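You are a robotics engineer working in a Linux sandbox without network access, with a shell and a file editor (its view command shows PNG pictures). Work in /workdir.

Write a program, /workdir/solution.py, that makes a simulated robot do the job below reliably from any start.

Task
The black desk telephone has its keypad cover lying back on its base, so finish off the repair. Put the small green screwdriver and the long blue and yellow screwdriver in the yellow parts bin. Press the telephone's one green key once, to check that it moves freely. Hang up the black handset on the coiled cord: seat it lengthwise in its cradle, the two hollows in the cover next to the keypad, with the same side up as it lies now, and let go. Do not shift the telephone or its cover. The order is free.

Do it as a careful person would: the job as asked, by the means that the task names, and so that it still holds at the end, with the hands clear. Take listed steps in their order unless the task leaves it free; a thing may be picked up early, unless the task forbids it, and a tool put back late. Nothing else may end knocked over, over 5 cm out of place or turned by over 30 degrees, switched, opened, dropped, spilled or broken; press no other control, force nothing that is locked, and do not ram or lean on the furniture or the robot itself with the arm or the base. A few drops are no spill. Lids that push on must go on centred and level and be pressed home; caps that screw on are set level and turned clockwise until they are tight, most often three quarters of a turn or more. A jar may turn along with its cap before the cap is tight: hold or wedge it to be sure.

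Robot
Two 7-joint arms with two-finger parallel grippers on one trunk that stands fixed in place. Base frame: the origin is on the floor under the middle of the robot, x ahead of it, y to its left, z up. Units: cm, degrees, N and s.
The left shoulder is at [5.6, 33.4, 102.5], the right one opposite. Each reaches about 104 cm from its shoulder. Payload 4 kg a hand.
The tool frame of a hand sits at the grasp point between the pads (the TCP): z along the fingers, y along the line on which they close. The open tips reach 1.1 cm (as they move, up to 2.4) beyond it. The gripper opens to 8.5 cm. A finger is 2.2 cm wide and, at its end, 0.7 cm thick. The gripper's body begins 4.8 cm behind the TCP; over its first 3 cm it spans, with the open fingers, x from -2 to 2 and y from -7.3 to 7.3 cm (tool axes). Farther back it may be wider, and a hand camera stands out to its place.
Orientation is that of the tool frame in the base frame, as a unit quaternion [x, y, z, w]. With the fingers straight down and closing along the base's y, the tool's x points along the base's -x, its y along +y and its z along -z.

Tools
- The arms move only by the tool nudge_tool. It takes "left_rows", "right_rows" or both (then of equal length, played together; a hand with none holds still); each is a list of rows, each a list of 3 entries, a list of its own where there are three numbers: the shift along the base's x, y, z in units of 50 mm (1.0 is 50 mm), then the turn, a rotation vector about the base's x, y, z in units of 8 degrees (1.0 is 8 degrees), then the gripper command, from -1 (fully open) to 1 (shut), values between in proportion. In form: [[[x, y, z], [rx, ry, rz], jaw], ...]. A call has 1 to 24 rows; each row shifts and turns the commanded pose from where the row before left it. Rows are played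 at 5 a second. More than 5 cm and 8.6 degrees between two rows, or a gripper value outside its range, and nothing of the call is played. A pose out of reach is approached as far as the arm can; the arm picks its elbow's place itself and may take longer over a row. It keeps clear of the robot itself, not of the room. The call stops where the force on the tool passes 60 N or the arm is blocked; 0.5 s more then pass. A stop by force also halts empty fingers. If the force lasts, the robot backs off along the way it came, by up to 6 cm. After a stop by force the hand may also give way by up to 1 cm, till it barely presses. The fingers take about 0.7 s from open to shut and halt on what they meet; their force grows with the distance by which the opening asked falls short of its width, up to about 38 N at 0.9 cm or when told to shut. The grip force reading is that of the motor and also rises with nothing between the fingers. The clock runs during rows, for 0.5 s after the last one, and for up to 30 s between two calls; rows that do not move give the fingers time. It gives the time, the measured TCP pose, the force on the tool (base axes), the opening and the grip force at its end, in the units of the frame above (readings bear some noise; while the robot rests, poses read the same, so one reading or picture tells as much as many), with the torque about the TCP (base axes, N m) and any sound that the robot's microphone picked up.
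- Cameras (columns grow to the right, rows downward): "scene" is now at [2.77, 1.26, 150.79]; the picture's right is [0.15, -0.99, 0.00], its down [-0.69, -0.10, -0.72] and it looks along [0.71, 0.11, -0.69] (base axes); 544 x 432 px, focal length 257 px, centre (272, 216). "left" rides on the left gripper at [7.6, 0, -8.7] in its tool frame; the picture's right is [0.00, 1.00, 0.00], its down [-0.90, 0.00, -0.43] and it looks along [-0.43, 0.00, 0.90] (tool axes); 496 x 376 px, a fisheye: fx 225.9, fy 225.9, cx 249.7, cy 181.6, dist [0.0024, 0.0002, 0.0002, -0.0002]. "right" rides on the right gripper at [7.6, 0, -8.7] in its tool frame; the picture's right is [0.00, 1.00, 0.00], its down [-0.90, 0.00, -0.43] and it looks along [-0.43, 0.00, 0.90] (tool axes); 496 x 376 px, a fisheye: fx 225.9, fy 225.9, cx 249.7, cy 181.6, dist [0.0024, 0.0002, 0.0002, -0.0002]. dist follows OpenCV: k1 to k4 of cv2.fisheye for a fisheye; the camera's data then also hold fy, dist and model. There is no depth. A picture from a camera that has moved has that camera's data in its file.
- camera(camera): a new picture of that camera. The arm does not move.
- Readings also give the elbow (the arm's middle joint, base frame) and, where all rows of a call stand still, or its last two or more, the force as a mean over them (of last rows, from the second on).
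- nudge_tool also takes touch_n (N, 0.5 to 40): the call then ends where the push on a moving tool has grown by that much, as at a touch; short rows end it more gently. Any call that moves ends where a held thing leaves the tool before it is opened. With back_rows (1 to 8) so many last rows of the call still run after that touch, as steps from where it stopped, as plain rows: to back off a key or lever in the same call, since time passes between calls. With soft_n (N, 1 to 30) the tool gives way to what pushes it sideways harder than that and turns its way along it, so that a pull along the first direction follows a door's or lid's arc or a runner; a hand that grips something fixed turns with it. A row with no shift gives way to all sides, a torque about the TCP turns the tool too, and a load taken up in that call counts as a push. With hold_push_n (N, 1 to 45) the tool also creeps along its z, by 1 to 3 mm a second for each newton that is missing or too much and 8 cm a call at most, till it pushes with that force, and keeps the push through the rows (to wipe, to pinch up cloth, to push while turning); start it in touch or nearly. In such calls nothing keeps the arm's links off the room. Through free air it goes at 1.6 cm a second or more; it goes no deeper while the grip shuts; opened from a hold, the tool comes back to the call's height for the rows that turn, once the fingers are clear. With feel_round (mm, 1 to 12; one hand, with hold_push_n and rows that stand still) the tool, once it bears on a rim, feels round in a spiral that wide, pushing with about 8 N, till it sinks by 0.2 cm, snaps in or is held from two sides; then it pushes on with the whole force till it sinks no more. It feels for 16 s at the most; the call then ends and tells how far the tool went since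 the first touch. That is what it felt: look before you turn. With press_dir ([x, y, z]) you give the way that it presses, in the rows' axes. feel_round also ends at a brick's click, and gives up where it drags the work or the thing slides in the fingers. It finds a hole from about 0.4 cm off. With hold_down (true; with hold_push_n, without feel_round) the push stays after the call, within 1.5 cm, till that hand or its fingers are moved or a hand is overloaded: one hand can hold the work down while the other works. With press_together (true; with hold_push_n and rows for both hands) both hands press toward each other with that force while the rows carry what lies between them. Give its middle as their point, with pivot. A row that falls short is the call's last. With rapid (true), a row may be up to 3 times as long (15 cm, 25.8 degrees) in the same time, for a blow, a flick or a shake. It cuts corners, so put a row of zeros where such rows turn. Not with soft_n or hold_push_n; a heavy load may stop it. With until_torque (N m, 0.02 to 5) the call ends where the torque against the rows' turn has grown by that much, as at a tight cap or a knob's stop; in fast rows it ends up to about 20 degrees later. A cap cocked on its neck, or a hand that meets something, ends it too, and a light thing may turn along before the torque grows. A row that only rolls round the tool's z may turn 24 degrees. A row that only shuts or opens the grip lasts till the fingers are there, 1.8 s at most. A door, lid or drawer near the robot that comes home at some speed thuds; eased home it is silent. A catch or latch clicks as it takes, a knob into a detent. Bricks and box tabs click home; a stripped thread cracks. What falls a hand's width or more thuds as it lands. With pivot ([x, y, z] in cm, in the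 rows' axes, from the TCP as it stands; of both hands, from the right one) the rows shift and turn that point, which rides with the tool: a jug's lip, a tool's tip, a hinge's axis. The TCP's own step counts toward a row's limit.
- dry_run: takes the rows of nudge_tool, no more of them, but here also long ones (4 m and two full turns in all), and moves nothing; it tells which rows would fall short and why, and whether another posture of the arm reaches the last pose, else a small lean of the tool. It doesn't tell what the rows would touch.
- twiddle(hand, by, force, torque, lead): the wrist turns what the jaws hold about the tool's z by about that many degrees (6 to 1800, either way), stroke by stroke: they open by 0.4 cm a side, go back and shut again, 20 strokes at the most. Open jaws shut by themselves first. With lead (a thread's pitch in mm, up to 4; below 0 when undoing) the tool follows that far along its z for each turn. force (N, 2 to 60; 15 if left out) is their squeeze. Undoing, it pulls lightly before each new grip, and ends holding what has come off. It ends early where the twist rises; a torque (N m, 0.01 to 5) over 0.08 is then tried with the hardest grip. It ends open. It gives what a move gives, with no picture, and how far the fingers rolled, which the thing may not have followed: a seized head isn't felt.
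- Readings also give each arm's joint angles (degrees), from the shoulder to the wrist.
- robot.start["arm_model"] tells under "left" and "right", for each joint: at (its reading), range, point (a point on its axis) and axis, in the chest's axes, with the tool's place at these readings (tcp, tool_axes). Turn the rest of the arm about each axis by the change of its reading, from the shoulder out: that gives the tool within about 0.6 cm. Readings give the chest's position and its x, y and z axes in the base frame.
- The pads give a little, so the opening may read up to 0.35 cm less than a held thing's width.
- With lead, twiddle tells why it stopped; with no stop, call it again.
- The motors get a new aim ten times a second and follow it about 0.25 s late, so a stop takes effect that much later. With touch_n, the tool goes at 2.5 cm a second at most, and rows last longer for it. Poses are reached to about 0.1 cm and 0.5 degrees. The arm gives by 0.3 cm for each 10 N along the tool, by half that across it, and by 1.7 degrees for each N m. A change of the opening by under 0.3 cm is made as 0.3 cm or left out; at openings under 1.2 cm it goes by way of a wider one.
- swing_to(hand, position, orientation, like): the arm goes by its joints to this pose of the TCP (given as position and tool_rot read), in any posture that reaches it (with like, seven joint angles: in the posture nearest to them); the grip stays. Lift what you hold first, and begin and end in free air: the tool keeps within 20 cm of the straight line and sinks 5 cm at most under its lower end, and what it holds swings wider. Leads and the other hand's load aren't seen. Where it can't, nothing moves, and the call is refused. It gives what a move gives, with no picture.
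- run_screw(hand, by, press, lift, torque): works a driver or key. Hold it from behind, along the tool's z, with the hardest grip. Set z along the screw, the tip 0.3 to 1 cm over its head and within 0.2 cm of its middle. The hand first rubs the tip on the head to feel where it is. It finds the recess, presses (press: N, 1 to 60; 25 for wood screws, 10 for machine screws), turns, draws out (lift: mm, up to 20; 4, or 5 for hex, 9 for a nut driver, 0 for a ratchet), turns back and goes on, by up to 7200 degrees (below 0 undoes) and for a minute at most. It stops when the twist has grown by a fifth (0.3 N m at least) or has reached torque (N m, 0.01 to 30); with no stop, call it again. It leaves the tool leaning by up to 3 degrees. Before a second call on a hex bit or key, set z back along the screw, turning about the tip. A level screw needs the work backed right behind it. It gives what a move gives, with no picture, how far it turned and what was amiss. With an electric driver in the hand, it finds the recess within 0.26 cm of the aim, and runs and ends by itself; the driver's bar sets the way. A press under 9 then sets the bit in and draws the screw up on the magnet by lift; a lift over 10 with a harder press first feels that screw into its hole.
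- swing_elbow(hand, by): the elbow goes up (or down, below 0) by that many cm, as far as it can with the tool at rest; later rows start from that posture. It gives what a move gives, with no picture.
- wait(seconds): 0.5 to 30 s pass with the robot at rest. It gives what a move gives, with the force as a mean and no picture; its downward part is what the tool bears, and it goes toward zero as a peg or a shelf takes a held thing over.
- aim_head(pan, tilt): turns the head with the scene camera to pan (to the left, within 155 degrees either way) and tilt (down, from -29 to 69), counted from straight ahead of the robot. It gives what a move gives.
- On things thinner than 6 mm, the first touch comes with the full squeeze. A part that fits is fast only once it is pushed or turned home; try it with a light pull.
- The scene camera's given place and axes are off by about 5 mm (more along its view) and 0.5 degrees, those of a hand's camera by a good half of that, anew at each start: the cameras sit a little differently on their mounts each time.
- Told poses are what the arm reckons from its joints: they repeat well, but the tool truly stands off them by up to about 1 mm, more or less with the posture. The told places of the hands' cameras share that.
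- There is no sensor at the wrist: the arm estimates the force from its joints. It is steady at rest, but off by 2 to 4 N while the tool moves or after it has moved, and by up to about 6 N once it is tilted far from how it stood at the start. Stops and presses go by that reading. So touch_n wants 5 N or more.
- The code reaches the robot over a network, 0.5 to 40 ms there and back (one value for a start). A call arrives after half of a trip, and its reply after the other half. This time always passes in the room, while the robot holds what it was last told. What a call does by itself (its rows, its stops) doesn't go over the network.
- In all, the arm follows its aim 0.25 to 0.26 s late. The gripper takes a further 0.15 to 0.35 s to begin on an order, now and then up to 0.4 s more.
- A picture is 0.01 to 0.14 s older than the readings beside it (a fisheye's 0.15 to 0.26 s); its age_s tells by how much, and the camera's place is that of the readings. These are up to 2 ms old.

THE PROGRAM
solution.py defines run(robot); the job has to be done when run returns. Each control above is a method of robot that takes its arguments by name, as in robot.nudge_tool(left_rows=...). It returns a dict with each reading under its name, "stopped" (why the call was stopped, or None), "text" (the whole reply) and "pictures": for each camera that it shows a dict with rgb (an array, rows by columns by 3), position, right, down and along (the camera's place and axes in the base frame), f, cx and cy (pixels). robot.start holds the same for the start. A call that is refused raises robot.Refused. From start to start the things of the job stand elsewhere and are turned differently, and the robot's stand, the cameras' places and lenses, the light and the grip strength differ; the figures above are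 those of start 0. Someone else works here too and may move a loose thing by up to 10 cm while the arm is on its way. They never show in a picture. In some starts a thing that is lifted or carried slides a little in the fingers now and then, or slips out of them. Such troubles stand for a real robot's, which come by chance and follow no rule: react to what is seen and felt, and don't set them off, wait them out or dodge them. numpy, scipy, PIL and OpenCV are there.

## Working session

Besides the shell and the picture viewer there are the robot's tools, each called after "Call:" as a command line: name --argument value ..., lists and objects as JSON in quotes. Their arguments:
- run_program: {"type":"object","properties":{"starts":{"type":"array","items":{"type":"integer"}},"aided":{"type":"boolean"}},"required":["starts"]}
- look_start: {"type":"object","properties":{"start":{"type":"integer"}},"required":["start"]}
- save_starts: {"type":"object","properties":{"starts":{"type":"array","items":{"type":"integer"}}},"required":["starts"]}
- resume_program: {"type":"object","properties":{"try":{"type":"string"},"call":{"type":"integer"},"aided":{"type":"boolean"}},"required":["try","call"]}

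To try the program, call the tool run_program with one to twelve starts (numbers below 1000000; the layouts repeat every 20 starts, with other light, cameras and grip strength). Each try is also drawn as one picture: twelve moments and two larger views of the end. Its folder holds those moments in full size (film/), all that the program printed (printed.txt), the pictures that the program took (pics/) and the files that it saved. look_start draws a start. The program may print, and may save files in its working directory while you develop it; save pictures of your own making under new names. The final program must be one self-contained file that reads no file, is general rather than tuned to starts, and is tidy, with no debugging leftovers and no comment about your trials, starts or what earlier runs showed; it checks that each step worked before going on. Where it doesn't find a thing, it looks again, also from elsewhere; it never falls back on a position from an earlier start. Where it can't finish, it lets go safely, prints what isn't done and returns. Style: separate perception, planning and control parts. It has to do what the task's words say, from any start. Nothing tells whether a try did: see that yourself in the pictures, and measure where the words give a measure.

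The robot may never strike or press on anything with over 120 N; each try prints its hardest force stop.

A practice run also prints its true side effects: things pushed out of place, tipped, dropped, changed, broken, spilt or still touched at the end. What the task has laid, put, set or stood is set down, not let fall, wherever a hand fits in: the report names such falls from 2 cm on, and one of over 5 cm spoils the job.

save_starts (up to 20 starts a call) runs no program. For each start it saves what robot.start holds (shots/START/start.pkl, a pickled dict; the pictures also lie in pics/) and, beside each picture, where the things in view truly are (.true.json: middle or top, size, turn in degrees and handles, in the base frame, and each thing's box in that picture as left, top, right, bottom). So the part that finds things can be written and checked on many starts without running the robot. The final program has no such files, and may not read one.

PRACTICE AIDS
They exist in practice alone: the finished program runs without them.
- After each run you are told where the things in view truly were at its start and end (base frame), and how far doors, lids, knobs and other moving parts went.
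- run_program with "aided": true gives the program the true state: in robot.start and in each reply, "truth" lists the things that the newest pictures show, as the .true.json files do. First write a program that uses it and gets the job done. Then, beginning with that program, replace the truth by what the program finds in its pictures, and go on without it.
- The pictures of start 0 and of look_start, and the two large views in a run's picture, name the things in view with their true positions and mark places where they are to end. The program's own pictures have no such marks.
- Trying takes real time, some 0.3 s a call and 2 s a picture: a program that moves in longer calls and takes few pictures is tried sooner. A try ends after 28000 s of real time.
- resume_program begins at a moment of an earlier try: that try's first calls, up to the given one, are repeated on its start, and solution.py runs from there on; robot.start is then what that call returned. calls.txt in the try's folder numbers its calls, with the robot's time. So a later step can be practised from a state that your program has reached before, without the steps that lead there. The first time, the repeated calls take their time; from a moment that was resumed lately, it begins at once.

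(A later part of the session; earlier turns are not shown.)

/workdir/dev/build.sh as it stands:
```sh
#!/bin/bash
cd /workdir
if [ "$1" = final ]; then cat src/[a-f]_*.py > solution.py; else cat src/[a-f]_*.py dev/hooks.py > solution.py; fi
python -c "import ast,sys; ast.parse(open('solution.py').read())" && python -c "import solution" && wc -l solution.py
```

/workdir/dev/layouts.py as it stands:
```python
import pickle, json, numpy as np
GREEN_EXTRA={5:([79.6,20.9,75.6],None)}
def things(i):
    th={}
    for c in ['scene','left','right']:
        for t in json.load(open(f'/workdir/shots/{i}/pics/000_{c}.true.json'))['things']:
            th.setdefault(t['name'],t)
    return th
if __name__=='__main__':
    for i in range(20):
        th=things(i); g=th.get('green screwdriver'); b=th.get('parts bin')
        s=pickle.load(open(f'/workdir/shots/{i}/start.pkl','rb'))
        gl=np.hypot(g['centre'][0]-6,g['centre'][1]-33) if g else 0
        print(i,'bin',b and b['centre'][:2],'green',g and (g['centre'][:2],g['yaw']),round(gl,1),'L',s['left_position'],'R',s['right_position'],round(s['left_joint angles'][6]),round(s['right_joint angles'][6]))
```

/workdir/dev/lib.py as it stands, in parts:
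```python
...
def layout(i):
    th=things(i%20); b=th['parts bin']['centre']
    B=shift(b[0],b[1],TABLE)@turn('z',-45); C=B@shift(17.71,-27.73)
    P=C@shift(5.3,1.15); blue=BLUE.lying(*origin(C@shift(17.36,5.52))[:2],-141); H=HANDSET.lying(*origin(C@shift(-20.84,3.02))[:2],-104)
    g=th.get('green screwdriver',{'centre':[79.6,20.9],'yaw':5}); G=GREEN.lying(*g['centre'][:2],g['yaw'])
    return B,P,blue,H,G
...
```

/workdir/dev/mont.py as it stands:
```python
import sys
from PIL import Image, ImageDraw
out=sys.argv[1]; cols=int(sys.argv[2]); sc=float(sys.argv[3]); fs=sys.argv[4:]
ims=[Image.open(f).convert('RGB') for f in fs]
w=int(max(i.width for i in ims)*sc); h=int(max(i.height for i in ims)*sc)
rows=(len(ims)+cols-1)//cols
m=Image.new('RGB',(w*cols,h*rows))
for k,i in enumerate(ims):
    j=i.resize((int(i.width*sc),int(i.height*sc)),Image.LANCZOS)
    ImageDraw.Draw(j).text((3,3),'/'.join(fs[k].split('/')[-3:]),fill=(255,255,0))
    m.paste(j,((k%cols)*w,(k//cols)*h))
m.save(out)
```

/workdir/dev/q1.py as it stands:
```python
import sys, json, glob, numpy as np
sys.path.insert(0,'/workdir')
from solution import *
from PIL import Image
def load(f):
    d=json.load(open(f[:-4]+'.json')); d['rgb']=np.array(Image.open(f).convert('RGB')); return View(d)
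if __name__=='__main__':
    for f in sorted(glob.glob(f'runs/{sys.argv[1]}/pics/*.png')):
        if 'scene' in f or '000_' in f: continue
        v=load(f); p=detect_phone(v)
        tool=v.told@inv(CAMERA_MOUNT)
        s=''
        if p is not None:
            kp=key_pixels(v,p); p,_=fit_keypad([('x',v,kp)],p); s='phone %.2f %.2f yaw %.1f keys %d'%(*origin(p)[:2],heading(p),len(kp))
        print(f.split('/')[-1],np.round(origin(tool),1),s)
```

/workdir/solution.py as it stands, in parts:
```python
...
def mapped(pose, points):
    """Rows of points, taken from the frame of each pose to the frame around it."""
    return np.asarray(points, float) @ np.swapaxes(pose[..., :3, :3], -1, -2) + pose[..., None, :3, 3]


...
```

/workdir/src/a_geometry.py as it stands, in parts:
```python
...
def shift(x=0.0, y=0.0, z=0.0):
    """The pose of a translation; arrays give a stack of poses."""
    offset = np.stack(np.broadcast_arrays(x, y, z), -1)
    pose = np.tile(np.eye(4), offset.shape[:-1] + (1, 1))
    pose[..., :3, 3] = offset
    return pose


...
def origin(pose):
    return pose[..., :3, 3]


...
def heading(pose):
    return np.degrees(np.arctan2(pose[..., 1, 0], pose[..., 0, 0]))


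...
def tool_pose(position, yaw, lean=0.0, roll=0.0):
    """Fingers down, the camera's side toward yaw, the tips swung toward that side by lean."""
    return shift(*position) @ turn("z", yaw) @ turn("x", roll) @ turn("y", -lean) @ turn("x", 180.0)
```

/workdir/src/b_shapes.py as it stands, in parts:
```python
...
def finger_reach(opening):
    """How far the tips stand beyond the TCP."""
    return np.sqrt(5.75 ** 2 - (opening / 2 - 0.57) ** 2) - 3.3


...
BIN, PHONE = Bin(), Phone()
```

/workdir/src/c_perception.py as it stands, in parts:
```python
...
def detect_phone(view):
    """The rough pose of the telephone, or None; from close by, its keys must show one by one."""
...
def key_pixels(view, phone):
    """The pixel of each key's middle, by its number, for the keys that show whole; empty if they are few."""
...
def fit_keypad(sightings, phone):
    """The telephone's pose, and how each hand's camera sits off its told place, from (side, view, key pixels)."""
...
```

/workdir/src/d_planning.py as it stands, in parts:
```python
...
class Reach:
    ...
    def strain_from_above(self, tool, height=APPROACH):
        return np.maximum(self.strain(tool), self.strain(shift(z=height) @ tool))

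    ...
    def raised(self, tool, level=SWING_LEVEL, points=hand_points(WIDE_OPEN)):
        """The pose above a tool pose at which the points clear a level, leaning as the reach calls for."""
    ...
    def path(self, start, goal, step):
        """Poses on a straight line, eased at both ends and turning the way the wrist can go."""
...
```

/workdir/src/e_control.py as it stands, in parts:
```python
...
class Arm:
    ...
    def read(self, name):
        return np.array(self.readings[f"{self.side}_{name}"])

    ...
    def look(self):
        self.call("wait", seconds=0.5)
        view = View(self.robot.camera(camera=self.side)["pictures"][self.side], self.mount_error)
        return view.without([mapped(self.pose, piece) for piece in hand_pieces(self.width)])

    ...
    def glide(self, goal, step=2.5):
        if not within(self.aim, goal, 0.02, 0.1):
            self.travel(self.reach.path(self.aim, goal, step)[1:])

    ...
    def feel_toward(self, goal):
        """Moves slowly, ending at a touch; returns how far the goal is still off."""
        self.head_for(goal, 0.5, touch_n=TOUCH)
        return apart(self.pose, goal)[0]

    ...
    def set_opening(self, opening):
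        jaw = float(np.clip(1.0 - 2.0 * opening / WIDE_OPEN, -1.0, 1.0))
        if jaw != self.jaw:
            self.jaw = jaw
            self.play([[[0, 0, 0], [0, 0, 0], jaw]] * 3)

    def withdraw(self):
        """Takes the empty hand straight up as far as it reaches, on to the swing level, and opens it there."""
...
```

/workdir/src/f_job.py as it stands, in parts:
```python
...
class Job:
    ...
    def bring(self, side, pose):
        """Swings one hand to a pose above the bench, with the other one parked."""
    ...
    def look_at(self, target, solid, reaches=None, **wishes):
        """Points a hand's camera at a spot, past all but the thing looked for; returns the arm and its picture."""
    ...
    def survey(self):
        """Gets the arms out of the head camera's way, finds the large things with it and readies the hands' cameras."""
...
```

View /tmp/cable.png

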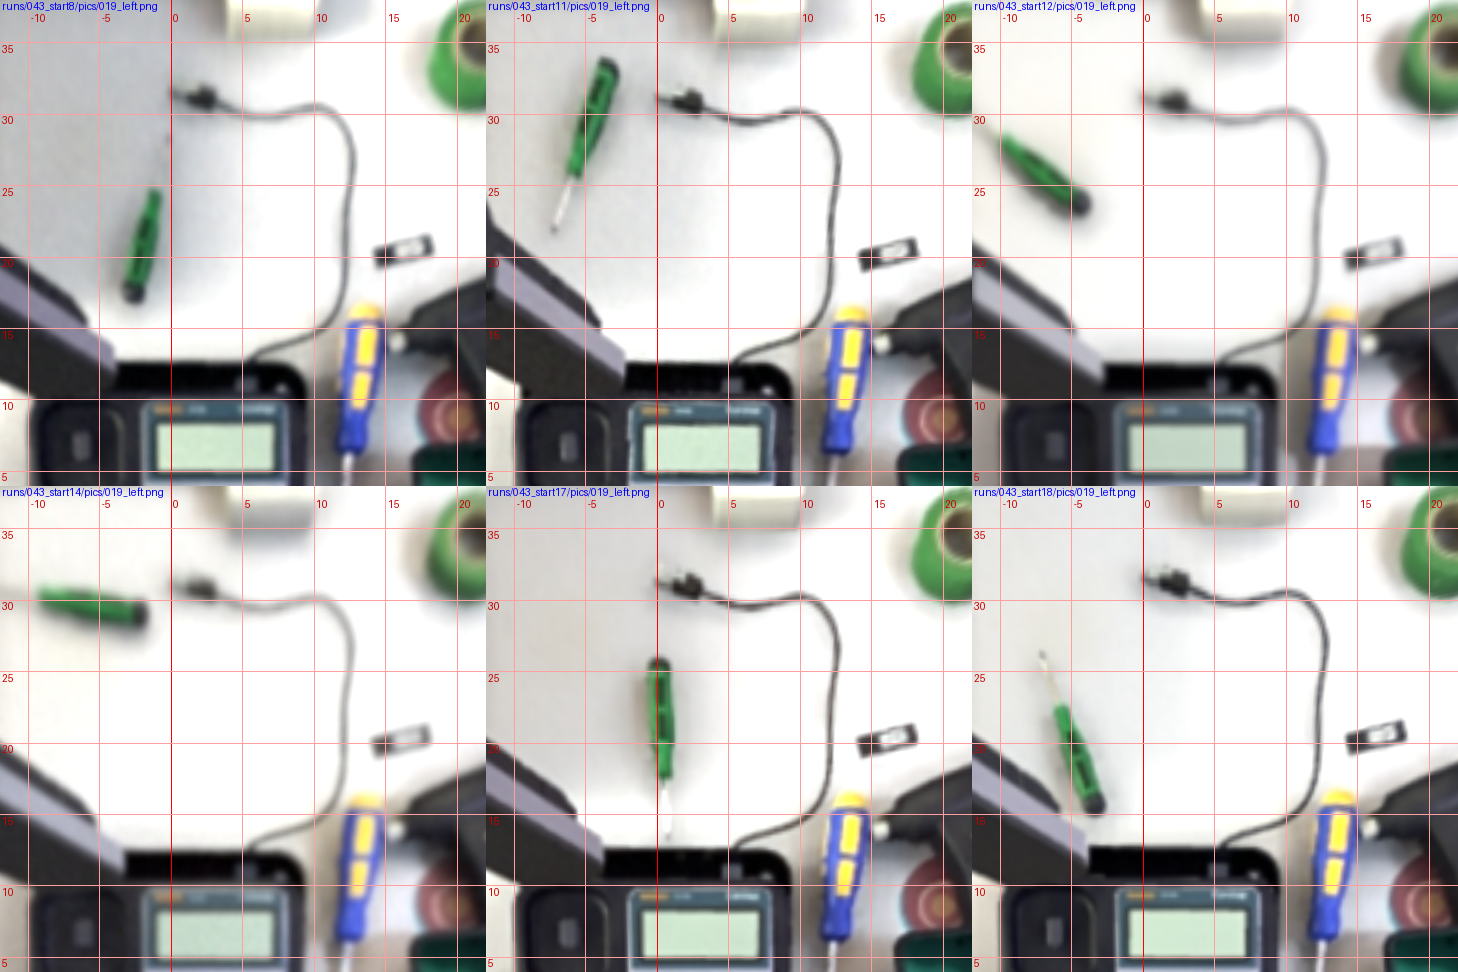

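```bash
cd /workdir && cat src/e_control.py && cat dev/hooks.py | head -80
```

```text
# ======================================================================================
# Control: the moves of the arms
# ======================================================================================

TOUCH = 10.0


class Setback(Exception):
    """A step did not work out."""


class Arm:
    """One arm; aim is the pose that it was last told, from which its next rows count."""

    def __init__(self, robot, side, readings):
        self.robot, self.side, self.readings = robot, side, readings
        joints = readings["arm_model"][side]["point"]
        shoulder = np.array([*joints[0][:2], joints[1][2]]) @ readings["chest axes"] + readings["chest position"]
        self.reach = Reach(side, shoulder)
        self.home = tool_pose(shoulder + (20.0, -7.0 * np.sign(shoulder[1]), 15.5), 0.0)
        self.aim, self.jaw = self.pose, -1.0
        self.mount_error, self.calibrated = np.eye(4), False
        self.clicks = 0

    def read(self, name):
        return np.array(self.readings[f"{self.side}_{name}"])

    @property
    def pose(self):
        return rigid(self.read("position"), Rotation.from_quat(self.read("tool_rot")))

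    @property
    def width(self):
        return float(self.read("grip_width"))

    @property
    def parked(self):
        return within(self.pose, self.home, 2.0, 2.0)

    def call(self, control, **arguments):
        """Runs a control and keeps its readings; returns why it was stopped, if it was."""
        try:
            self.readings.update(getattr(self.robot, control)(**arguments))
        except self.robot.Refused as refusal:
            raise Setback(f"the {self.side} arm refused a move: {refusal}") from refusal
        self.clicks += self.readings["text"].count("click")
        return self.readings["stopped"]

    def look(self):
        self.call("wait", seconds=0.5)
        view = View(self.robot.camera(camera=self.side)["pictures"][self.side], self.mount_error)
        return view.without([mapped(self.pose, piece) for piece in hand_pieces(self.width)])

    def play(self, rows, **options):
        return self.call("nudge_tool", **{f"{self.side}_rows": rows}, **options)

    def follow(self, poses, **options):
        """Plays the rows from the aim through these poses; returns whether they all ran."""
        rows = [[list((origin(b) - origin(a)) / 5.0), list(rotation_of(b @ inv(a)).as_rotvec(degrees=True) / 8.0),
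                 self.jaw] for a, b in zip([self.aim, *poses], poses)]
        ran = not any(self.play(rows[first:first + 24], **options) for first in range(0, len(rows), 24))
        self.aim = poses[-1] if ran else self.pose
        if "left the tool" in (self.readings["stopped"] or ""):
            raise Setback("it slipped out of the fingers")
        return ran

    def reaches(self, poses, **options):
        """Follows the poses; returns whether the tool arrived at the last."""
        if not self.follow(poses, **options):
            return False
        if not within(self.pose, self.aim, 0.5, 2.5):
            self.call("wait", seconds=1.0)
        arrived = within(self.pose, self.aim, 0.8, 3.0)
        if not arrived:
            self.aim = self.pose
        return arrived

    def travel(self, poses):
        """Follows the poses through free air, keeping the elbow up."""
        for first in range(0, len(poses), 18):
            if not self.reaches(poses[first:first + 18]):
                raise Setback(f"the {self.side} arm did not get through: {self.readings['stopped'] or 'out of reach'}")
            if len(poses) > 9 and abs(self.read("joint angles")[2]) > 20.0:
                self.call("swing_elbow", hand=self.side, by=15.0)

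    def glide(self, goal, step=2.5):
        if not within(self.aim, goal, 0.02, 0.1):
            self.travel(self.reach.path(self.aim, goal, step)[1:])

    def head_for(self, goal, step, **options):
        """Goes straight toward a goal as far as it can; returns whether it arrived."""
        return within(self.aim, goal, 0.02, 0.1) or self.reaches(self.reach.path(self.aim, goal, step)[1:], **options)

    def feel_toward(self, goal):
        """Moves slowly, ending at a touch; returns how far the goal is still off."""
        self.head_for(goal, 0.5, touch_n=TOUCH)
        return apart(self.pose, goal)[0]

    def press(self, pose, direction, depths, most):
        """Steps to depths along a direction, up to a push of most newtons or just past a click; returns the latter."""
        clicks, resting = self.clicks, self.read("wrist_force")
        for depth in depths:
            clicked = self.clicks > clicks
            ran = self.follow([shift(*(depth * direction)) @ pose] * 3)
            if clicked or not ran or (resting - self.read("wrist_force")) @ direction > most:
                break
        return self.clicks > clicks

    def swing(self, goal):
        """Takes the empty hand through free air to a pose, into the posture with the elbow high."""
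        stopped = self.call("swing_to", hand=self.side, position=list(origin(goal)),
                            orientation=list(rotation_of(goal).as_quat()), like=list(self.reach.joints(goal)))
        self.aim = self.pose
        if stopped:
            raise Setback(f"the {self.side} arm was stopped: {stopped}")

    def set_opening(self, opening):
        jaw = float(np.clip(1.0 - 2.0 * opening / WIDE_OPEN, -1.0, 1.0))
        if jaw != self.jaw:
            self.jaw = jaw
            self.play([[[0, 0, 0], [0, 0, 0], jaw]] * 3)

    def withdraw(self):
        """Takes the empty hand straight up as far as it reaches, on to the swing level, and opens it there."""
        rises = np.arange(SWING_LEVEL - lowest(self.aim, hand_points(WIDE_OPEN)), 0.5, -1.0)
        if len(rises):
            possible = np.isfinite(self.reach.strain(shift(z=rises) @ self.aim)) | (rises < APPROACH)
            self.head_for(shift(z=rises[possible][0]) @ self.aim, 1.5)
            if not self.head_for(self.reach.raised(self.aim), 3.5):
                self.draw_in()
        self.set_opening(WIDE_OPEN)

    def draw_in(self):
        """Takes the hand straight back to its place by the shoulder, without turning it."""
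        self.head_for(rigid(origin(self.home), rotation_of(self.aim)), 3.5)

    def park(self):
        if not self.parked:
            self.withdraw()
            self.swing(self.home)


@dataclass
class Load:
    """A thing in a hand."""
    arm: Arm
    shape: Shape
    grasp: Grasp

    @property
    def pose(self):
        return self.arm.pose @ self.grasp.hold

    @property
    def points(self):
        return np.vstack([hand_points(self.grasp.width), mapped(self.grasp.hold, self.shape.edges)])

    @property
    def gripped(self):
        return self.arm.width > 0.4 * self.grasp.width




# ---- development logging (not part of the final file) ----
import time as _time, traceback as _tb, functools as _ft
_depth = [0]
_log = []
def _p(*a):
    if not _log: _log.append(open("log.txt", "w"))
    print("  " * _depth[0] + " ".join(str(x) for x in a), file=_log[0], flush=True)
def _ps(p):
    if p is None: return "None"
    return "(%.2f %.2f %.2f|yaw %.1f pitch %.1f)" % (*origin(p), heading(p), -np.degrees(np.arcsin(np.clip(p[2, 0], -1, 1))))
def _fmt(x):
    if isinstance(x, np.ndarray) and x.shape == (4, 4): return _ps(x)
    if isinstance(x, np.ndarray): return str(np.round(x, 1).tolist()) if x.size < 8 else "array%s" % (x.shape,)
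    if isinstance(x, Grasp): return "Grasp%s open %.1f cost %.2f tool %s" % (x.style, x.opening, x.cost, _ps(x.tool))
    if isinstance(x, Placement): return "Placement(%.2f tool %s thing %s)" % (x.cost, _ps(x.tool), _ps(x.thing))
    if hasattr(x, "name"): return x.name
    if isinstance(x, Arm): return x.side
    if isinstance(x, tuple): return "(" + ", ".join(_fmt(y) for y in x) + ")"
    if isinstance(x, (float, np.floating)): return "%.2f" % x
    if isinstance(x, (bool, np.bool_, int, str, type(None))): return str(x)
    return type(x).__name__
def _trace(cls, name):
    f = getattr(cls, name)
    @_ft.wraps(f)
    def g(self, *a, **k):
        _p(">", name, *[_fmt(x) for x in a]); _depth[0] += 1
        try:
            r = f(self, *a, **k)
        except Setback as e:
            _depth[0] -= 1; _p("! %s: %s" % (name, e)); raise
        _depth[0] -= 1
        if r is not None: _p("<", name, _fmt(r))
        return r
    setattr(cls, name, g)
for _n, _f in list(vars(Job).items()):
    if callable(_f) and _n not in ("__init__", "stowed", "grasps", "into_bin", "onto_cradle", "open_steps", "attempt", "work", "require", "bring", "look_at"):
        _trace(Job, _n)
_trace(Arm, "press"); _trace(Arm, "feel_toward")
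_locate = Scene.locate
def _loc(self, view, solid, *a, **k):
    r = _locate(self, view, solid, *a, **k)
    _p("  locate", solid.name, _ps(self.poses[solid]) if r else None); return r
Scene.locate = _loc
_mk = Scene.measure_keypad
def _mkp(self, side, view):
    r = _mk(self, side, view)
    if r: _p("  phone", _ps(self.poses[PHONE]), "keys", len(self.sightings[-1][2]), {s: np.round(np.r_[origin(m), rotation_of(m).as_rotvec(degrees=True)], 2).tolist() for s, m in r.items()})
    return r
Scene.measure_keypad = _mkp
_lib = Scene.look_into_bin
def _libp(self, view):
    r = _lib(self, view); _p("  in bin", [s.name for s in r]); return r
Scene.look_into_bin = _libp
def _wrap_fn(name, show):
    f = globals()[name]
    def g(*a, **k):
        t = _time.process_time(); r = f(*a, **k); _p("  %s [%.1fs]" % (name, _time.process_time() - t), show(r, a)); return r
    globals()[name] = g
_wrap_fn("fit_held", lambda r, a: "told %s fitted %s rel %s fit %.2f" % (_ps(a[2]), _ps(r[0]), _ps(inv(a[2]) @ r[0]), r[1]))
_wrap_fn("plan_onto_table", lambda r, a: _fmt(r))
_lower = Job.into_bin
def _ib(self, shape, grasp, near=None):
    r = _lower(self, shape, grasp, near)
    if self.load is not None and grasp is self.load.grasp: _p("  into_bin", _fmt(r))
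    return r
Job.into_bin = _ib

class _Spy:
    def __init__(self, robot):
        self._r, self._n, self._pic = robot, 0, 0
        self.start, self.Refused = robot.start, robot.Refused
    def __getattr__(self, name):
        f = getattr(self._r, name)
        def g(**k):
            self._n += 1
            r = f(**k)
            side = k.get("hand") or ("left" if "left_rows" in k else "right" if "right_rows" in k else None)
            s = "#%d %s" % (self._n, name)
```

```bash
cd /workdir && sed -n '/STAGED/,$p' runs/043_start14/log.txt | grep -v "parts bin" | cut -c1-200 | head -120; python dev/q1.py 043_start14 | grep phone
```

```text
! STAGED blue screwdriver (67.04 -3.79 75.90|yaw -45.1 pitch 3.0)
> stow blue screwdriver
  > check_bin
    #66 swing_to L t=173 at [57.67, 22.82, 99.88] F [1.4, -0.4, -0.2] w 8.51 j3 -1
    #68 camera left
      locate blue screwdriver (67.67 -3.78 75.90|yaw -38.3 pitch 3.0)
      locate green screwdriver (73.81 13.44 75.63|yaw 122.4 pitch 3.0)
      in bin []
  > pick_up blue screwdriver function
    > hover_over blue screwdriver function
      > find blue screwdriver
        #69 swing_to L t=178 at [60.42, 1.32, 95.48] F [0.8, -0.2, 0.8] w 8.51 j3 0
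        #71 camera left
          locate blue screwdriver (67.80 -3.37 75.90|yaw -37.9 pitch 3.0)
          locate green screwdriver (73.70 13.39 75.63|yaw 124.3 pitch 3.0)
      > calibrate left
      #72 swing_to L t=187 at [69.59, -4.41, 96.01] F [-0.8, 0.2, -0.2] w 8.51 j3 -2
      > refine left blue screwdriver Grasp('left', 2.5, 0, 12) open 1.4 cost 4.80 tool (69.60 -4.42 77.79|yaw -36.2 pitch -11.9)
        #74 camera left
          locate blue screwdriver (67.80 -3.35 75.90|yaw -37.4 pitch 3.0)
      < refine Grasp('left', 2.5, 0, 12) open 1.4 cost 4.76 tool (69.61 -4.38 77.79|yaw -35.7 pitch -11.9)
      #75 nudge_tool L t=194 rows 3 at [69.59, -4.41, 96.03] F [-0.8, 0.1, -0.3] w 1.44 j3 -2
      #76 nudge_tool L t=195 rows 6 at [69.61, -4.4, 85.78] F [0.7, -0.4, 0.5] w 1.44 j3 -2 | blue  [-4.1, -1.3, 9.1] span 4.0
      > refine left blue screwdriver Grasp('left', 2.5, 0, 12) open 1.4 cost 4.76 tool (69.61 -4.38 77.79|yaw -35.7 pitch -11.9)
        #78 camera left
          locate blue screwdriver None
    > hover_over blue screwdriver function
      > find blue screwdriver
        #79 nudge_tool L t=199 rows 9 at [69.63, -4.37, 96.02] F [0.8, -0.2, -1.7] w 1.44 j3 -2
        #80 nudge_tool L t=200 rows 1 at [69.58, -4.36, 96.01] F [0.7, 0.4, -0.3] w 1.44 j3 -2
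        #81 nudge_tool L t=202 rows 3 at [69.6, -4.38, 95.98] F [0.0, -0.3, -0.3] w 8.51 j3 -2
        #82 swing_to L t=205 at [60.53, 1.73, 95.49] F [0.2, -0.2, 0.1] w 8.51 j3 1
        #84 camera left
          locate blue screwdriver (67.80 -3.42 75.90|yaw -38.2 pitch 3.0)
          locate green screwdriver (73.76 13.45 75.63|yaw 123.5 pitch 3.0)
      > calibrate left
      #85 swing_to L t=213 at [69.99, -3.94, 96.07] F [0.1, 0.5, 0.1] w 8.51 j3 -3
      > refine left blue screwdriver Grasp('left', 2.5, 0, 12) open 2.7 cost 4.86 tool (69.97 -4.00 77.79|yaw -36.5 pitch -11.9)
        #87 camera left
          locate blue screwdriver (67.83 -3.36 75.90|yaw -37.4 pitch 3.0)
      < refine Grasp('left', 2.5, 0, 12) open 1.4 cost 4.74 tool (69.64 -4.39 77.79|yaw -35.7 pitch -11.9)
      #88 nudge_tool L t=220 rows 3 at [69.97, -3.94, 96.05] F [0.0, 0.5, 0.2] w 1.44 j3 -3
      #89 nudge_tool L t=222 rows 6 at [69.61, -4.49, 85.68] F [1.8, 0.8, 1.0] w 1.44 j3 -1 | blue  [-4.1, -1.3, 9.0] span 4.0
      > refine left blue screwdriver Grasp('left', 2.5, 0, 12) open 1.4 cost 4.74 tool (69.64 -4.39 77.79|yaw -35.7 pitch -11.9)
        #91 camera left
          locate blue screwdriver None
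    > hover_over blue screwdriver function
      > find blue screwdriver
        #92 nudge_tool L t=226 rows 9 at [69.6, -4.47, 95.88] F [0.5, 0.0, -0.4] w 1.44 j3 -0
        #93 nudge_tool L t=226 rows 1 at [69.67, -4.45, 95.93] F [-0.8, 0.1, -0.1] w 1.44 j3 -1
        #94 nudge_tool L t=228 rows 3 at [69.67, -4.45, 95.93] F [-0.8, 0.1, 0.0] w 8.51 j3 -1
        #95 swing_to L t=232 at [60.52, 1.72, 95.48] F [1.5, -0.2, 0.7] w 8.51 j3 2
        #97 camera left
          locate blue screwdriver (67.85 -3.41 75.90|yaw -37.9 pitch 3.0)
          locate green screwdriver (73.74 13.47 75.63|yaw 123.9 pitch 3.0)
      > calibrate left
      #98 swing_to L t=240 at [69.63, -4.47, 95.98] F [0.3, 0.6, -1.0] w 8.51 j3 -2
      > refine left blue screwdriver Grasp('left', 2.5, 0, 12) open 1.4 cost 4.79 tool (69.65 -4.46 77.79|yaw -36.2 pitch -11.9)
        #100 camera left
          locate blue screwdriver (67.79 -3.39 75.90|yaw -38.1 pitch 3.0)
      < refine Grasp('left', 2.5, 0, 12) open 2.7 cost 4.84 tool (69.96 -3.96 77.79|yaw -36.4 pitch -11.9)
      #101 nudge_tool L t=247 rows 3 at [69.59, -4.47, 96.04] F [0.6, -0.2, -0.7] w 2.72 j3 -2
      #102 nudge_tool L t=248 rows 6 at [69.96, -4.0, 85.74] F [-0.3, 0.8, -0.5] w 2.69 j3 -2 | blue  [-4.1, -0.7, 9.2] span 4.0
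      > refine left blue screwdriver Grasp('left', 2.5, 0, 12) open 2.7 cost 4.84 tool (69.96 -3.96 77.79|yaw -36.4 pitch -11.9)
        #104 camera left
          locate blue screwdriver None
    > hover_over blue screwdriver function
      > find blue screwdriver
        #105 nudge_tool L t=252 rows 9 at [69.98, -3.96, 95.94] F [0.5, 0.7, -1.4] w 2.72 j3 -2
        #106 nudge_tool L t=253 rows 1 at [69.92, -3.94, 96.02] F [0.7, 0.2, -1.5] w 2.72 j3 -2
        #107 nudge_tool L t=255 rows 3 at [69.94, -3.94, 96.0] F [-0.2, 0.6, -0.6] w 8.51 j3 -2
        #108 swing_to L t=258 at [60.46, 1.74, 95.5] F [1.6, -0.9, 0.4] w 8.51 j3 1
        #110 camera left
          locate blue screwdriver (67.80 -3.41 75.90|yaw -38.0 pitch 3.0)
          locate green screwdriver (73.78 13.48 75.63|yaw 121.3 pitch 3.0)
      > calibrate left
      #111 swing_to L t=267 at [69.96, -3.99, 95.97] F [0.8, 0.3, 0.5] w 8.51 j3 -2
      > refine left blue screwdriver Grasp('left', 2.5, 0, 12) open 2.7 cost 4.84 tool (69.97 -3.98 77.79|yaw -36.3 pitch -11.9)
        #113 camera left
          locate blue screwdriver (67.82 -3.35 75.90|yaw -37.3 pitch 3.0)
      < refine Grasp('left', 2.5, 0, 12) open 1.4 cost 4.73 tool (69.63 -4.37 77.79|yaw -35.6 pitch -11.9)
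      #114 nudge_tool L t=274 rows 3 at [69.95, -3.99, 96.01] F [1.2, 0.5, -0.4] w 1.41 j3 -2
      #115 nudge_tool L t=275 rows 6 at [69.65, -4.38, 85.87] F [1.7, 0.6, 1.0] w 1.41 j3 -2 | blue  [-4.1, -1.3, 9.2] span 4.0
      > refine left blue screwdriver Grasp('left', 2.5, 0, 12) open 1.4 cost 4.73 tool (69.63 -4.37 77.79|yaw -35.6 pitch -11.9)
        #117 camera left
          locate blue screwdriver None
  ! pick_up: the fingers did not get hold of the blue screwdriver
! stow: the fingers did not get hold of the blue screwdriver
> recover
  #118 nudge_tool L t=279 rows 9 at [69.64, -4.33, 96.0] F [-0.1, 0.7, -1.0] w 1.41 j3 -2
  #119 nudge_tool L t=280 rows 1 at [69.62, -4.32, 96.04] F [0.6, 0.2, -0.4] w 1.41 j3 -2
  #120 nudge_tool L t=282 rows 3 at [69.65, -4.38, 96.01] F [0.3, -0.1, -0.4] w 8.51 j3 -2
> stow blue screwdriver
  > check_bin
    #121 swing_to L t=286 at [57.35, 22.81, 99.95] F [2.0, -0.2, 0.9] w 8.51 j3 0
    #123 camera left
      locate blue screwdriver (67.66 -3.77 75.90|yaw -38.1 pitch 3.0)
      locate green screwdriver (73.82 13.40 75.63|yaw 122.5 pitch 3.0)
      in bin []
  > pick_up blue screwdriver function
    > hover_over blue screwdriver function
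      > find blue screwdriver
        #124 swing_to L t=291 at [60.38, 1.38, 95.43] F [0.9, 0.8, 0.0] w 8.51 j3 0
        #126 camera left
          locate blue screwdriver (67.81 -3.37 75.90|yaw -38.1 pitch 3.0)
          locate green screwdriver (73.72 13.45 75.63|yaw 124.7 pitch 3.0)
      > calibrate left
      #127 swing_to L t=300 at [69.64, -4.38, 96.07] F [-0.6, 0.7, 0.5] w 8.51 j3 -3
      > refine left blue screwdriver Grasp('left', 2.5, 0, 12) open 1.4 cost 4.79 tool (69.61 -4.42 77.79|yaw -36.4 pitch -11.9)
        #129 camera left
          locate blue screwdriver (67.81 -3.41 75.90|yaw -37.7 pitch 3.0)
      < refine Grasp('left', 2.5, 0, 12) open 1.4 cost 4.82 tool (69.62 -4.44 77.79|yaw -36.0 pitch -11.9)
      #130 nudge_tool L t=306 rows 3 at [69.64, -4.4, 96.06] F [-0.7, 0.8, 0.9] w 1.41 j3 -3
      #131 nudge_tool L t=308 rows 6 at [69.59, -4.49, 85.72] F [1.1, 0.1, 0.8] w 1.41 j3 -1 | blue  [-4.1, -1.3, 9.1] span 4.0
      > refine left blue screwdriver Grasp('left', 2.5, 0, 12) open 1.4 cost 4.82 tool (69.62 -4.44 77.79|yaw -36.0 pitch -11.9)
        #133 camera left
          locate blue screwdriver (68.27 -3.74 75.90|yaw -38.1 pitch 3.0)
      < refine Grasp('left', 2.5, 0, 12) open 1.4 cost 4.68 tool (70.07 -4.79 77.79|yaw -36.4 pitch -11.9)
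      #134 nudge_tool L t=313 rows 1 at [70.01, -4.82, 85.71] F [-0.5, 1.7, -0.5] w 1.41 j3 -1 | blue  [-4.6, -1.3, 9.0] span 4.0
    < hover_over Grasp('left', 2.5, 0, 12) open 1.4 cost 4.68 tool (70.07 -4.79 77.79|yaw -36.4 pitch -11.9)
011_left.png [ 58.9 -14.5  95.5] phone 57.96 -12.97 yaw -45.0 keys 17
015_left.png [ 55.9 -18.3  95.4] phone 58.00 -12.78 yaw -45.0 keys 17
019_left.png [ 55.4 -15.7 103.6] phone 58.08 -12.92 yaw -45.0 keys 17
024_right.png [ 55.2 -15.7  95.4] phone 57.98 -12.53 yaw -45.2 keys 17
028_right.png [ 56.7 -20.6  95.5] phone 57.67 -12.95 yaw -45.2 keys 17
032_right.png [ 54.6 -18.5 103.5] phone 57.71 -12.63 yaw -45.2 keys 17
043_right.png [ 71.1 -15.7  95.5] phone 57.75 -12.62 yaw -45.1 keys 14
092_left.png [60.5  1.2 95.5] phone 58.07 -12.81 yaw -45.1 keys 14
107_left.png [60.6  1.6 95.5] phone 58.08 -12.82 yaw -45.1 keys 14
122_left.png [60.6  1.6 95.5] phone 58.10 -12.81 yaw -45.0 keys 14
137_left.png [60.5  1.6 95.5] phone 58.06 -12.80 yaw -45.0 keys 14
155_left.png [60.4  1.3 95.5] phone 58.06 -12.81 yaw -45.1 keys 14
178_left.png [62.7  3.2 95.5] phone 58.11 -12.75 yaw -45.1 keys 12
181_left.png [66.5  0.8 95.6] phone 58.02 -12.80 yaw -45.0 keys 15
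```

```bash
cd /workdir && ls runs/043_start14/pics | grep png | sed -n 16,26p; python dev/mont.py /tmp/m14.png 3 1 $(ls runs/043_start14/pics/*.png | awk -F/ '$NF>="092" && $NF<"104"')
cat > dev/probe.py <<'E'


# ---- development only: which parts behind the telephone move it when the fingertips sweep them ----
def run(robot):
    job = Job(robot); job.survey()
    def phone():
        _, v = job.look_at(origin(job.scene.poses[PHONE] @ PHONE.KEYPAD), PHONE, [job.arms["right"].reach], distance=25.0)
        p = detect_phone(v); p, _ = fit_keypad([("x", v, key_pixels(v, p))], p)
        v.told = v.told @ job.arms["right"].mount_error
        return fit_keypad([("x", v, key_pixels(v, p))], p)[0]
    P0 = P = phone(); offset = inv(P) @ job.scene.poses[PHONE]
    for name, a, b, z, yaw in (("cable far", (10, 23), (13.3, 23), 0.08, 90), ("plug", (2, 28.5), (2, 31.5), 0.08, 90), ("cable near", (7, 16.5), (10, 14.5), 0.08, 90),
                               ("root 13.9", (8, 13.9), (3, 13.9), 0.6, 90), ("root 13.3", (8, 13.3), (4.5, 13.3), 0.6, 90), ("root 12.8", (8, 12.8), (5.5, 12.8), 0.6, 90),
                               ("wall 12.8", (2, 12.8), (-3, 12.8), 0.6, 90)):
        Q = P @ offset
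        t0, t1 = (Q @ tool_pose((*p, z + finger_reach(0)), yaw) for p in (a, b))
        reach = min(job.reaches, key=lambda r: r.strain_from_above(t0) + r.strain_from_above(t1) + 0.1 * (r.side == "left"))
        arm = job.bring(reach.side, reach.raised(t0)); arm.set_opening(0.0); arm.glide(shift(z=8) @ t0)
        d0 = arm.feel_toward(t0); f0 = arm.read("wrist_force"); arm.look(); d1 = arm.feel_toward(t1); f1 = arm.read("wrist_force"); arm.look(); arm.withdraw()
        N = phone(); rel = inv(P) @ N; P = N; job.scene.poses[PHONE] = P @ offset
        print(name, "short %.2f %.2f" % (d0, d1), f0, f1, "phone moved", np.round(origin(rel)[:2], 2), "yaw %.2f" % heading(rel))
E
python - <<'E'
import sys,glob,json,pickle; sys.path.insert(0,'/workdir')
for f in sorted(glob.glob('/workdir/shots/*/pics/*scene.true.json'))[:0]: print(f)
E
ls shots | head -30; cat dev/lib.py | head -40
```

```text
058_right.png
062_right.png
088_left.png
092_left.png
096_left.png
100_left.png
107_left.png
111_left.png
115_left.png
122_left.png
126_left.png
0
1
10
11
12
13
14
15
16
17
18
19
2
3
4
5
6
7
8
9
import sys, json, time, glob, os
sys.path.insert(0,'/workdir/dev')
from PIL import Image
for _f in ('a_geometry','b_shapes','c_perception','d_planning'):
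    exec(compile(open(f'/workdir/src/{_f}.py').read(),_f,'exec'))
from layouts import things
np.set_printoptions(precision=2,suppress=True,linewidth=190)
def layout(i):
    th=things(i%20); b=th['parts bin']['centre']
    B=shift(b[0],b[1],TABLE)@turn('z',-45); C=B@shift(17.71,-27.73)
    P=C@shift(5.3,1.15); blue=BLUE.lying(*origin(C@shift(17.36,5.52))[:2],-141); H=HANDSET.lying(*origin(C@shift(-20.84,3.02))[:2],-104)
    g=th.get('green screwdriver',{'centre':[79.6,20.9],'yaw':5}); G=GREEN.lying(*g['centre'][:2],g['yaw'])
    return B,P,blue,H,G
def load(path,opening=8.5,mount=None):
    d=json.load(open(path[:-4]+'.json')); d['rgb']=np.array(Image.open(path).convert('RGB'))
    v=View(d,np.eye(4) if mount is None else mount); v.raw=d['rgb']
    if v.fisheye is not None:
        v.tool=v.told@inv(CAMERA_MOUNT); v.blocked|=v.covered([mapped(v.tool,p) for p in hand_pieces(opening)])
    return v
def draw(v,items=(),masks=(),scale=1.0):
    im=cv2.resize(v.raw,None,fx=scale,fy=scale,interpolation=cv2.INTER_CUBIC); im=(255*(im/255.)**0.75).astype(np.uint8)
    def outline(m,c):
        m=cv2.resize(m.astype(np.uint8),im.shape[1::-1],interpolation=cv2.INTER_NEAREST); im[(m>0)&(cv2.erode(m,np.ones((3,3)))==0)]=c
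    outline(v.blocked,(255,0,255))
    for m in masks: outline(m,(0,255,255))
    for solid,pose in items:
        if pose is None: continue
        px=v.pixels.reshape(-1,2); k=close_by(v,solid,pose,px,2.5); m=np.zeros(len(px),bool); m[k]=solid.gaps(pose,v.eye,v.rays(px[k]))<0; outline(m.reshape(v.blocked.shape),(255,0,0))
    return im
def montage(ims,cols,out='/workdir/view/a.png'):
    h=max(i.shape[0] for i in ims); w=max(i.shape[1] for i in ims); M=np.zeros((h*((len(ims)+cols-1)//cols),w*cols,3),np.uint8)
    for k,i in enumerate(ims): M[k//cols*h:k//cols*h+i.shape[0],k%cols*w:k%cols*w+i.shape[1]]=i
    Image.fromarray(M).save(out)
def err(p,t):
    if p is None: return 'None'
    d=inv(t)@p; return '(%.2f %.2f %.2f|%.1f)'%(*origin(d),heading(d))
```

View /tmp/m14.png

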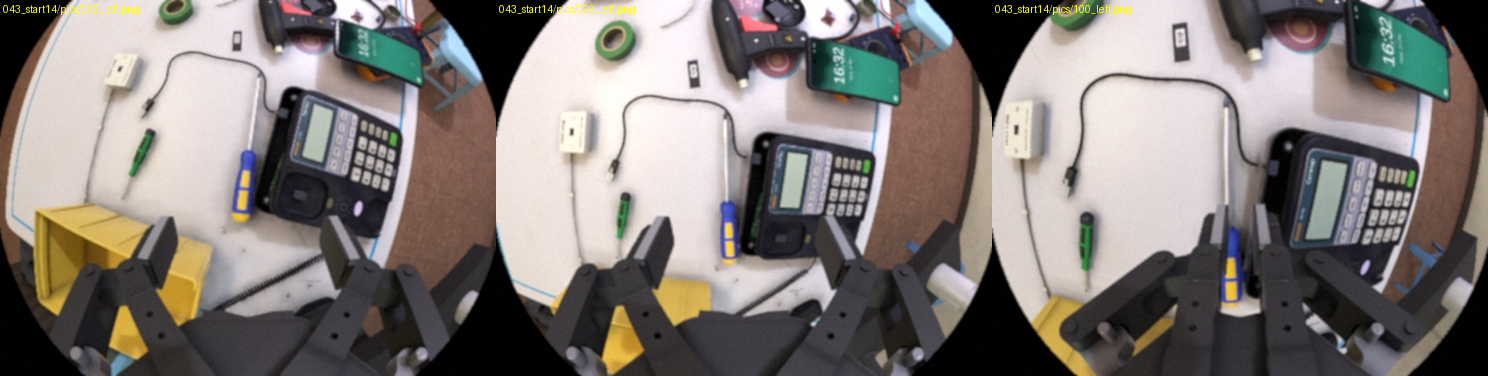

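```bash
cd /workdir && python - <<'E'
exec(open('dev/lib.py').read())
for i in range(20):
    B,P,blue,H,G=layout(i)
    print(i, origin(P)[:2], 'cable far', mapped(P,[(12,23,0),(2,30,0)])[:,:2].ravel(), 'green in phone frame', origin(inv(P)@G)[:2], round(float(heading(inv(P)@G))))
E
python - <<'E'
import re
s=open('/workdir/dev/probe.py').read()
s=s.replace("""        t0, t1 = (Q @ tool_pose((*p, z + finger_reach(0)), yaw) for p in (a, b))
        reach = min(job.reaches, key=lambda r: r.strain_from_above(t0) + r.strain_from_above(t1) + 0.1 * (r.side == "left"))
""","""        def poses(lean): return [Q @ tool_pose((*p, z + 1.1 * np.sin(np.radians(lean))), yaw, lean) @ shift(z=-finger_reach(0)) for p in (a, b)]
        reach, lean = min(itertools.product(job.reaches, range(0, 40, 3)), key=lambda r: sum(r[0].strain_from_above(t) for t in poses(r[1])) + r[1] / 10)
        t0, t1 = poses(lean); name += " lean %d" % lean
""")
open('/workdir/dev/probe.py','w').write(s)
E
dev/build.sh && cat dev/probe.py >> solution.py && python -c "import solution"
```

```text
0 [68.58 -2.17] cable far [93.32  5.61 91.2  17.63] green in phone frame [-7.38 20.99] 68
1 [61.48 -2.17] cable far [86.22  5.61 84.1  17.63] green in phone frame [-10.35  32.87] 81
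2 [54.38 -9.27] cable far [79.12 -1.49 77.   10.53] green in phone frame [-8.02 29.97] 180
3 [ 64.98 -19.87] cable far [ 89.72 -12.09  87.6   -0.07] green in phone frame [-4.7  23.68] 66
4 [64.98  1.33] cable far [89.72  9.11 87.6  21.13] green in phone frame [-11.55   6.07] -86
5 [61.48 -9.27] cable far [86.22 -1.49 84.1  10.53] green in phone frame [-8.51 34.15] 50
6 [ 57.88 -12.77] cable far [82.62 -4.99 80.5   7.03] green in phone frame [-4.34 21.49] -26
7 [64.98  1.33] cable far [89.72  9.11 87.6  21.13] green in phone frame [-6.25 22.41] 148
8 [54.38 -9.27] cable far [79.12 -1.49 77.   10.53] green in phone frame [-1.37 22.48] 78
9 [ 61.48 -16.27] cable far [86.22 -8.49 84.1   3.53] green in phone frame [-3.71 18.02] -11
10 [68.58 -9.27] cable far [93.32 -1.49 91.2  10.53] green in phone frame [-7.6  21.49] 61
11 [ 54.38 -16.27] cable far [79.12 -8.49 77.    3.53] green in phone frame [-5.26 27.22] -110
12 [ 57.98 -12.77] cable far [82.72 -4.99 80.6   7.03] green in phone frame [-8.51 26.93] 140
13 [61.48 -9.27] cable far [86.22 -1.49 84.1  10.53] green in phone frame [-5.54 19.16] 31
14 [ 57.88 -12.77] cable far [82.62 -4.99 80.5   7.03] green in phone frame [-7.52 29.9 ] 167
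15 [64.98 -5.77] cable far [89.72  2.01 87.6  14.03] green in phone frame [-9.57 22.34] -130
16 [61.48 -9.27] cable far [86.22 -1.49 84.1  10.53] green in phone frame [-7.6  23.33] -121
17 [ 57.88 -12.77] cable far [82.62 -4.99 80.5   7.03] green in phone frame [ 0.54 19.01] -87
18 [54.38 -9.27] cable far [79.12 -1.49 77.   10.53] green in phone frame [-5.19 20.5 ] 109
19 [61.48 -2.17] cable far [86.22  5.61 84.1  17.63] green in phone frame [-6.53 19.01] 128
2055 solution.py
```

Call:
run_program --starts '[11]' --aided true

```text
start 11: the program ran to its end; ended at 271 s after 128 calls; force stops 0; side effects: none; picture: runs/044_start11/film.png
truly, at the start (base frame, cm): green screwdriver middle [69.9, 6.7, 75.6], turned -155.0 degrees; parts bin middle [56.9, 18.8, 81.2], turned -45.0 degrees; blue screwdriver middle [66.0, -21.7, 75.9], turned -141.0 degrees; telephone handset middle [37.2, 3.5, 77.0], turned 166.0 degrees; handset cradle top [49.8, -13.4, 77.7], turned -45.0 degrees; coiled cord middle [42.7, 7.0, 75.5]; strip of black tape middle [30.6, -9.1, 75.0], turned -45.0 degrees; telephone cover middle [54.4, -16.3, 78.0], turned -45.0 degrees
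truly, at the end (base frame, cm): green screwdriver middle [69.9, 6.7, 75.6], turned -155.0 degrees; parts bin middle [56.9, 18.8, 81.2], turned -45.0 degrees; blue screwdriver middle [66.0, -21.7, 75.9], turned -141.0 degrees; speaker key middle [53.9, -25.7, 78.2], slid to -0.0 (shut 0.0, open 0.2); telephone handset middle [37.2, 3.5, 77.0], turned 166.0 degrees; handset cradle top [48.9, -13.9, 77.7], turned -42.0 degrees; five key middle [52.8, -19.9, 78.5], slid to -0.0 (shut 0.0, open 0.2); eight key middle [51.6, -21.3, 78.3], slid to -0.0 (shut 0.0, open 0.2); six key middle [54.5, -21.4, 78.5], slid to -0.0 (shut 0.0, open 0.2); nine key middle [53.2, -22.8, 78.3], slid to -0.0 (shut 0.0, open 0.2); two key middle [54.0, -18.6, 78.6], slid to -0.0 (shut 0.0, open 0.2); four key middle [51.2, -18.4, 78.5], slid to -0.0 (shut 0.0, open 0.2); seven key middle [49.9, -19.8, 78.3], slid to -0.0 (shut 0.0, open 0.2); zero key middle [50.4, -22.6, 78.2], slid to -0.0 (shut 0.0, open 0.2); three key middle [55.7, -20.0, 78.6], slid to -0.0 (shut 0.0, open 0.2); hash key middle [52.0, -24.1, 78.2], slid to -0.0 (shut 0.0, open 0.2)
truly, parts that move: glue gun trigger slides from 0 (shut) to 11 (open) mm: -0 at the start, -0 to -0 on the way, -0 at the end; speaker key slides from 0 (shut) to 2 (open) mm: -0 at the start, -0 to -0 on the way, -0 at the end; hold key slides from 0 (shut) to 2 (open) mm: -0 at the start, -0 to -0 on the way, -0 at the end; memory one key slides from 0 (shut) to 2 (open) mm: -0 at the start, -0 to -0 on the way, -0 at the end; two key slides from 0 (shut) to 2 (open) mm: -0 at the start, -0 to -0 on the way, -0 at the end; mute key slides from 0 (shut) to 2 (open) mm: -0 at the start, -0 to -0 on the way, -0 at the end; exit key slides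 from 0 (shut) to 2 (open) mm: -0 at the start, -0 to -0 on the way, -0 at the end; three key slides from 0 (shut) to 2 (open) mm: -0 at the start, -0 to -0 on the way, -0 at the end
cable far lean 15 short 0.06 0.09 [ 0.6  0.  -1.8] [-0.9 -1.5  0.5] phone moved [ 0.01 -0.01] yaw -0.06
plug lean 21 short 0.08 0.07 [-0.8 -0.5  0. ] [-1.  -1.1  0. ] phone moved [-0.02  0.01] yaw -0.00
cable near lean 0 short 0.03 0.07 [ 0.6  0.2 -0.3] [0.5 0.1 0.3] phone moved [-0.01  0.  ] yaw 0.04
root 13.9 lean 0 short 0.09 0.03 [-0.5  0.7 -0.3] [-0.4 -0.6 -1.8] phone moved [0.   0.01] yaw -0.02
root 13.3 lean 0 short 0.10 0.05 [-0.7  0.2 -1.2] [ 1.7 -0.8 -1.2] phone moved [-0.25 -0.53] yaw 3.03
root 12.8 lean 0 short 0.09 0.13 [-2.  -1.  -0.8] [-0.1 -1.1 -0.9] phone moved [-0.1  -0.22] yaw 0.09
wall 12.8 lean 0 short 2.74 5.39 [-0.3 -0.9  2.9] [-1.9  1.6  2.1] phone moved [0.01 0.01] yaw 0.00
```

```bash
cd /workdir && grep -n "feel_toward (\|camera\|nudge.*rows 2[0-9]\|nudge.*rows 1[0-4]" runs/044_start11/log.txt | tail -36 | cut -c1-170; ls runs/044_start11/pics/*.png | tail -12; python dev/mont.py /tmp/m.png 2 2 $(ls runs/044_start11/pics/*.png | tail -9 | sed -n '1p;2p;4p;7p')
```

```text
25:> feel_toward (77.25 -7.79 77.70|yaw 44.8 pitch -15.0)
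27:> feel_toward (79.57 -10.13 77.70|yaw 44.8 pitch -15.0)
29:> feel_toward (75.36 1.56 77.74|yaw 44.7 pitch -21.0)
31:> feel_toward (77.50 3.67 77.74|yaw 44.7 pitch -21.0)
33:> feel_toward (70.97 -9.81 77.50|yaw 44.7 pitch -0.0)
35:> feel_toward (71.66 -13.35 77.50|yaw 44.7 pitch -0.0)
37:> feel_toward (69.82 -12.33 78.02|yaw 44.8 pitch -0.0)
39:> feel_toward (66.30 -8.78 78.02|yaw 44.8 pitch -0.0)
41:> feel_toward (69.40 -12.75 78.02|yaw 44.7 pitch -0.0)
43:> feel_toward (66.94 -10.27 78.02|yaw 44.7 pitch -0.0)
45:> feel_toward (68.29 -12.53 78.02|yaw 47.8 pitch -0.0)
47:> feel_toward (66.44 -10.85 78.02|yaw 47.8 pitch -0.0)
49:> feel_toward (63.62 -8.58 78.02|yaw 47.9 pitch -0.0)
51:> feel_toward (59.91 -5.22 78.02|yaw 47.9 pitch -0.0)
runs/044_start11/pics/099_right.png
runs/044_start11/pics/102_right.png
runs/044_start11/pics/108_right.png
runs/044_start11/pics/115_right.png
runs/044_start11/pics/119_right.png
runs/044_start11/pics/124_right.png
runs/044_start11/pics/131_right.png
runs/044_start11/pics/135_right.png
runs/044_start11/pics/140_right.png
runs/044_start11/pics/147_right.png
runs/044_start11/pics/150_right.png
runs/044_start11/pics/156_right.png
```

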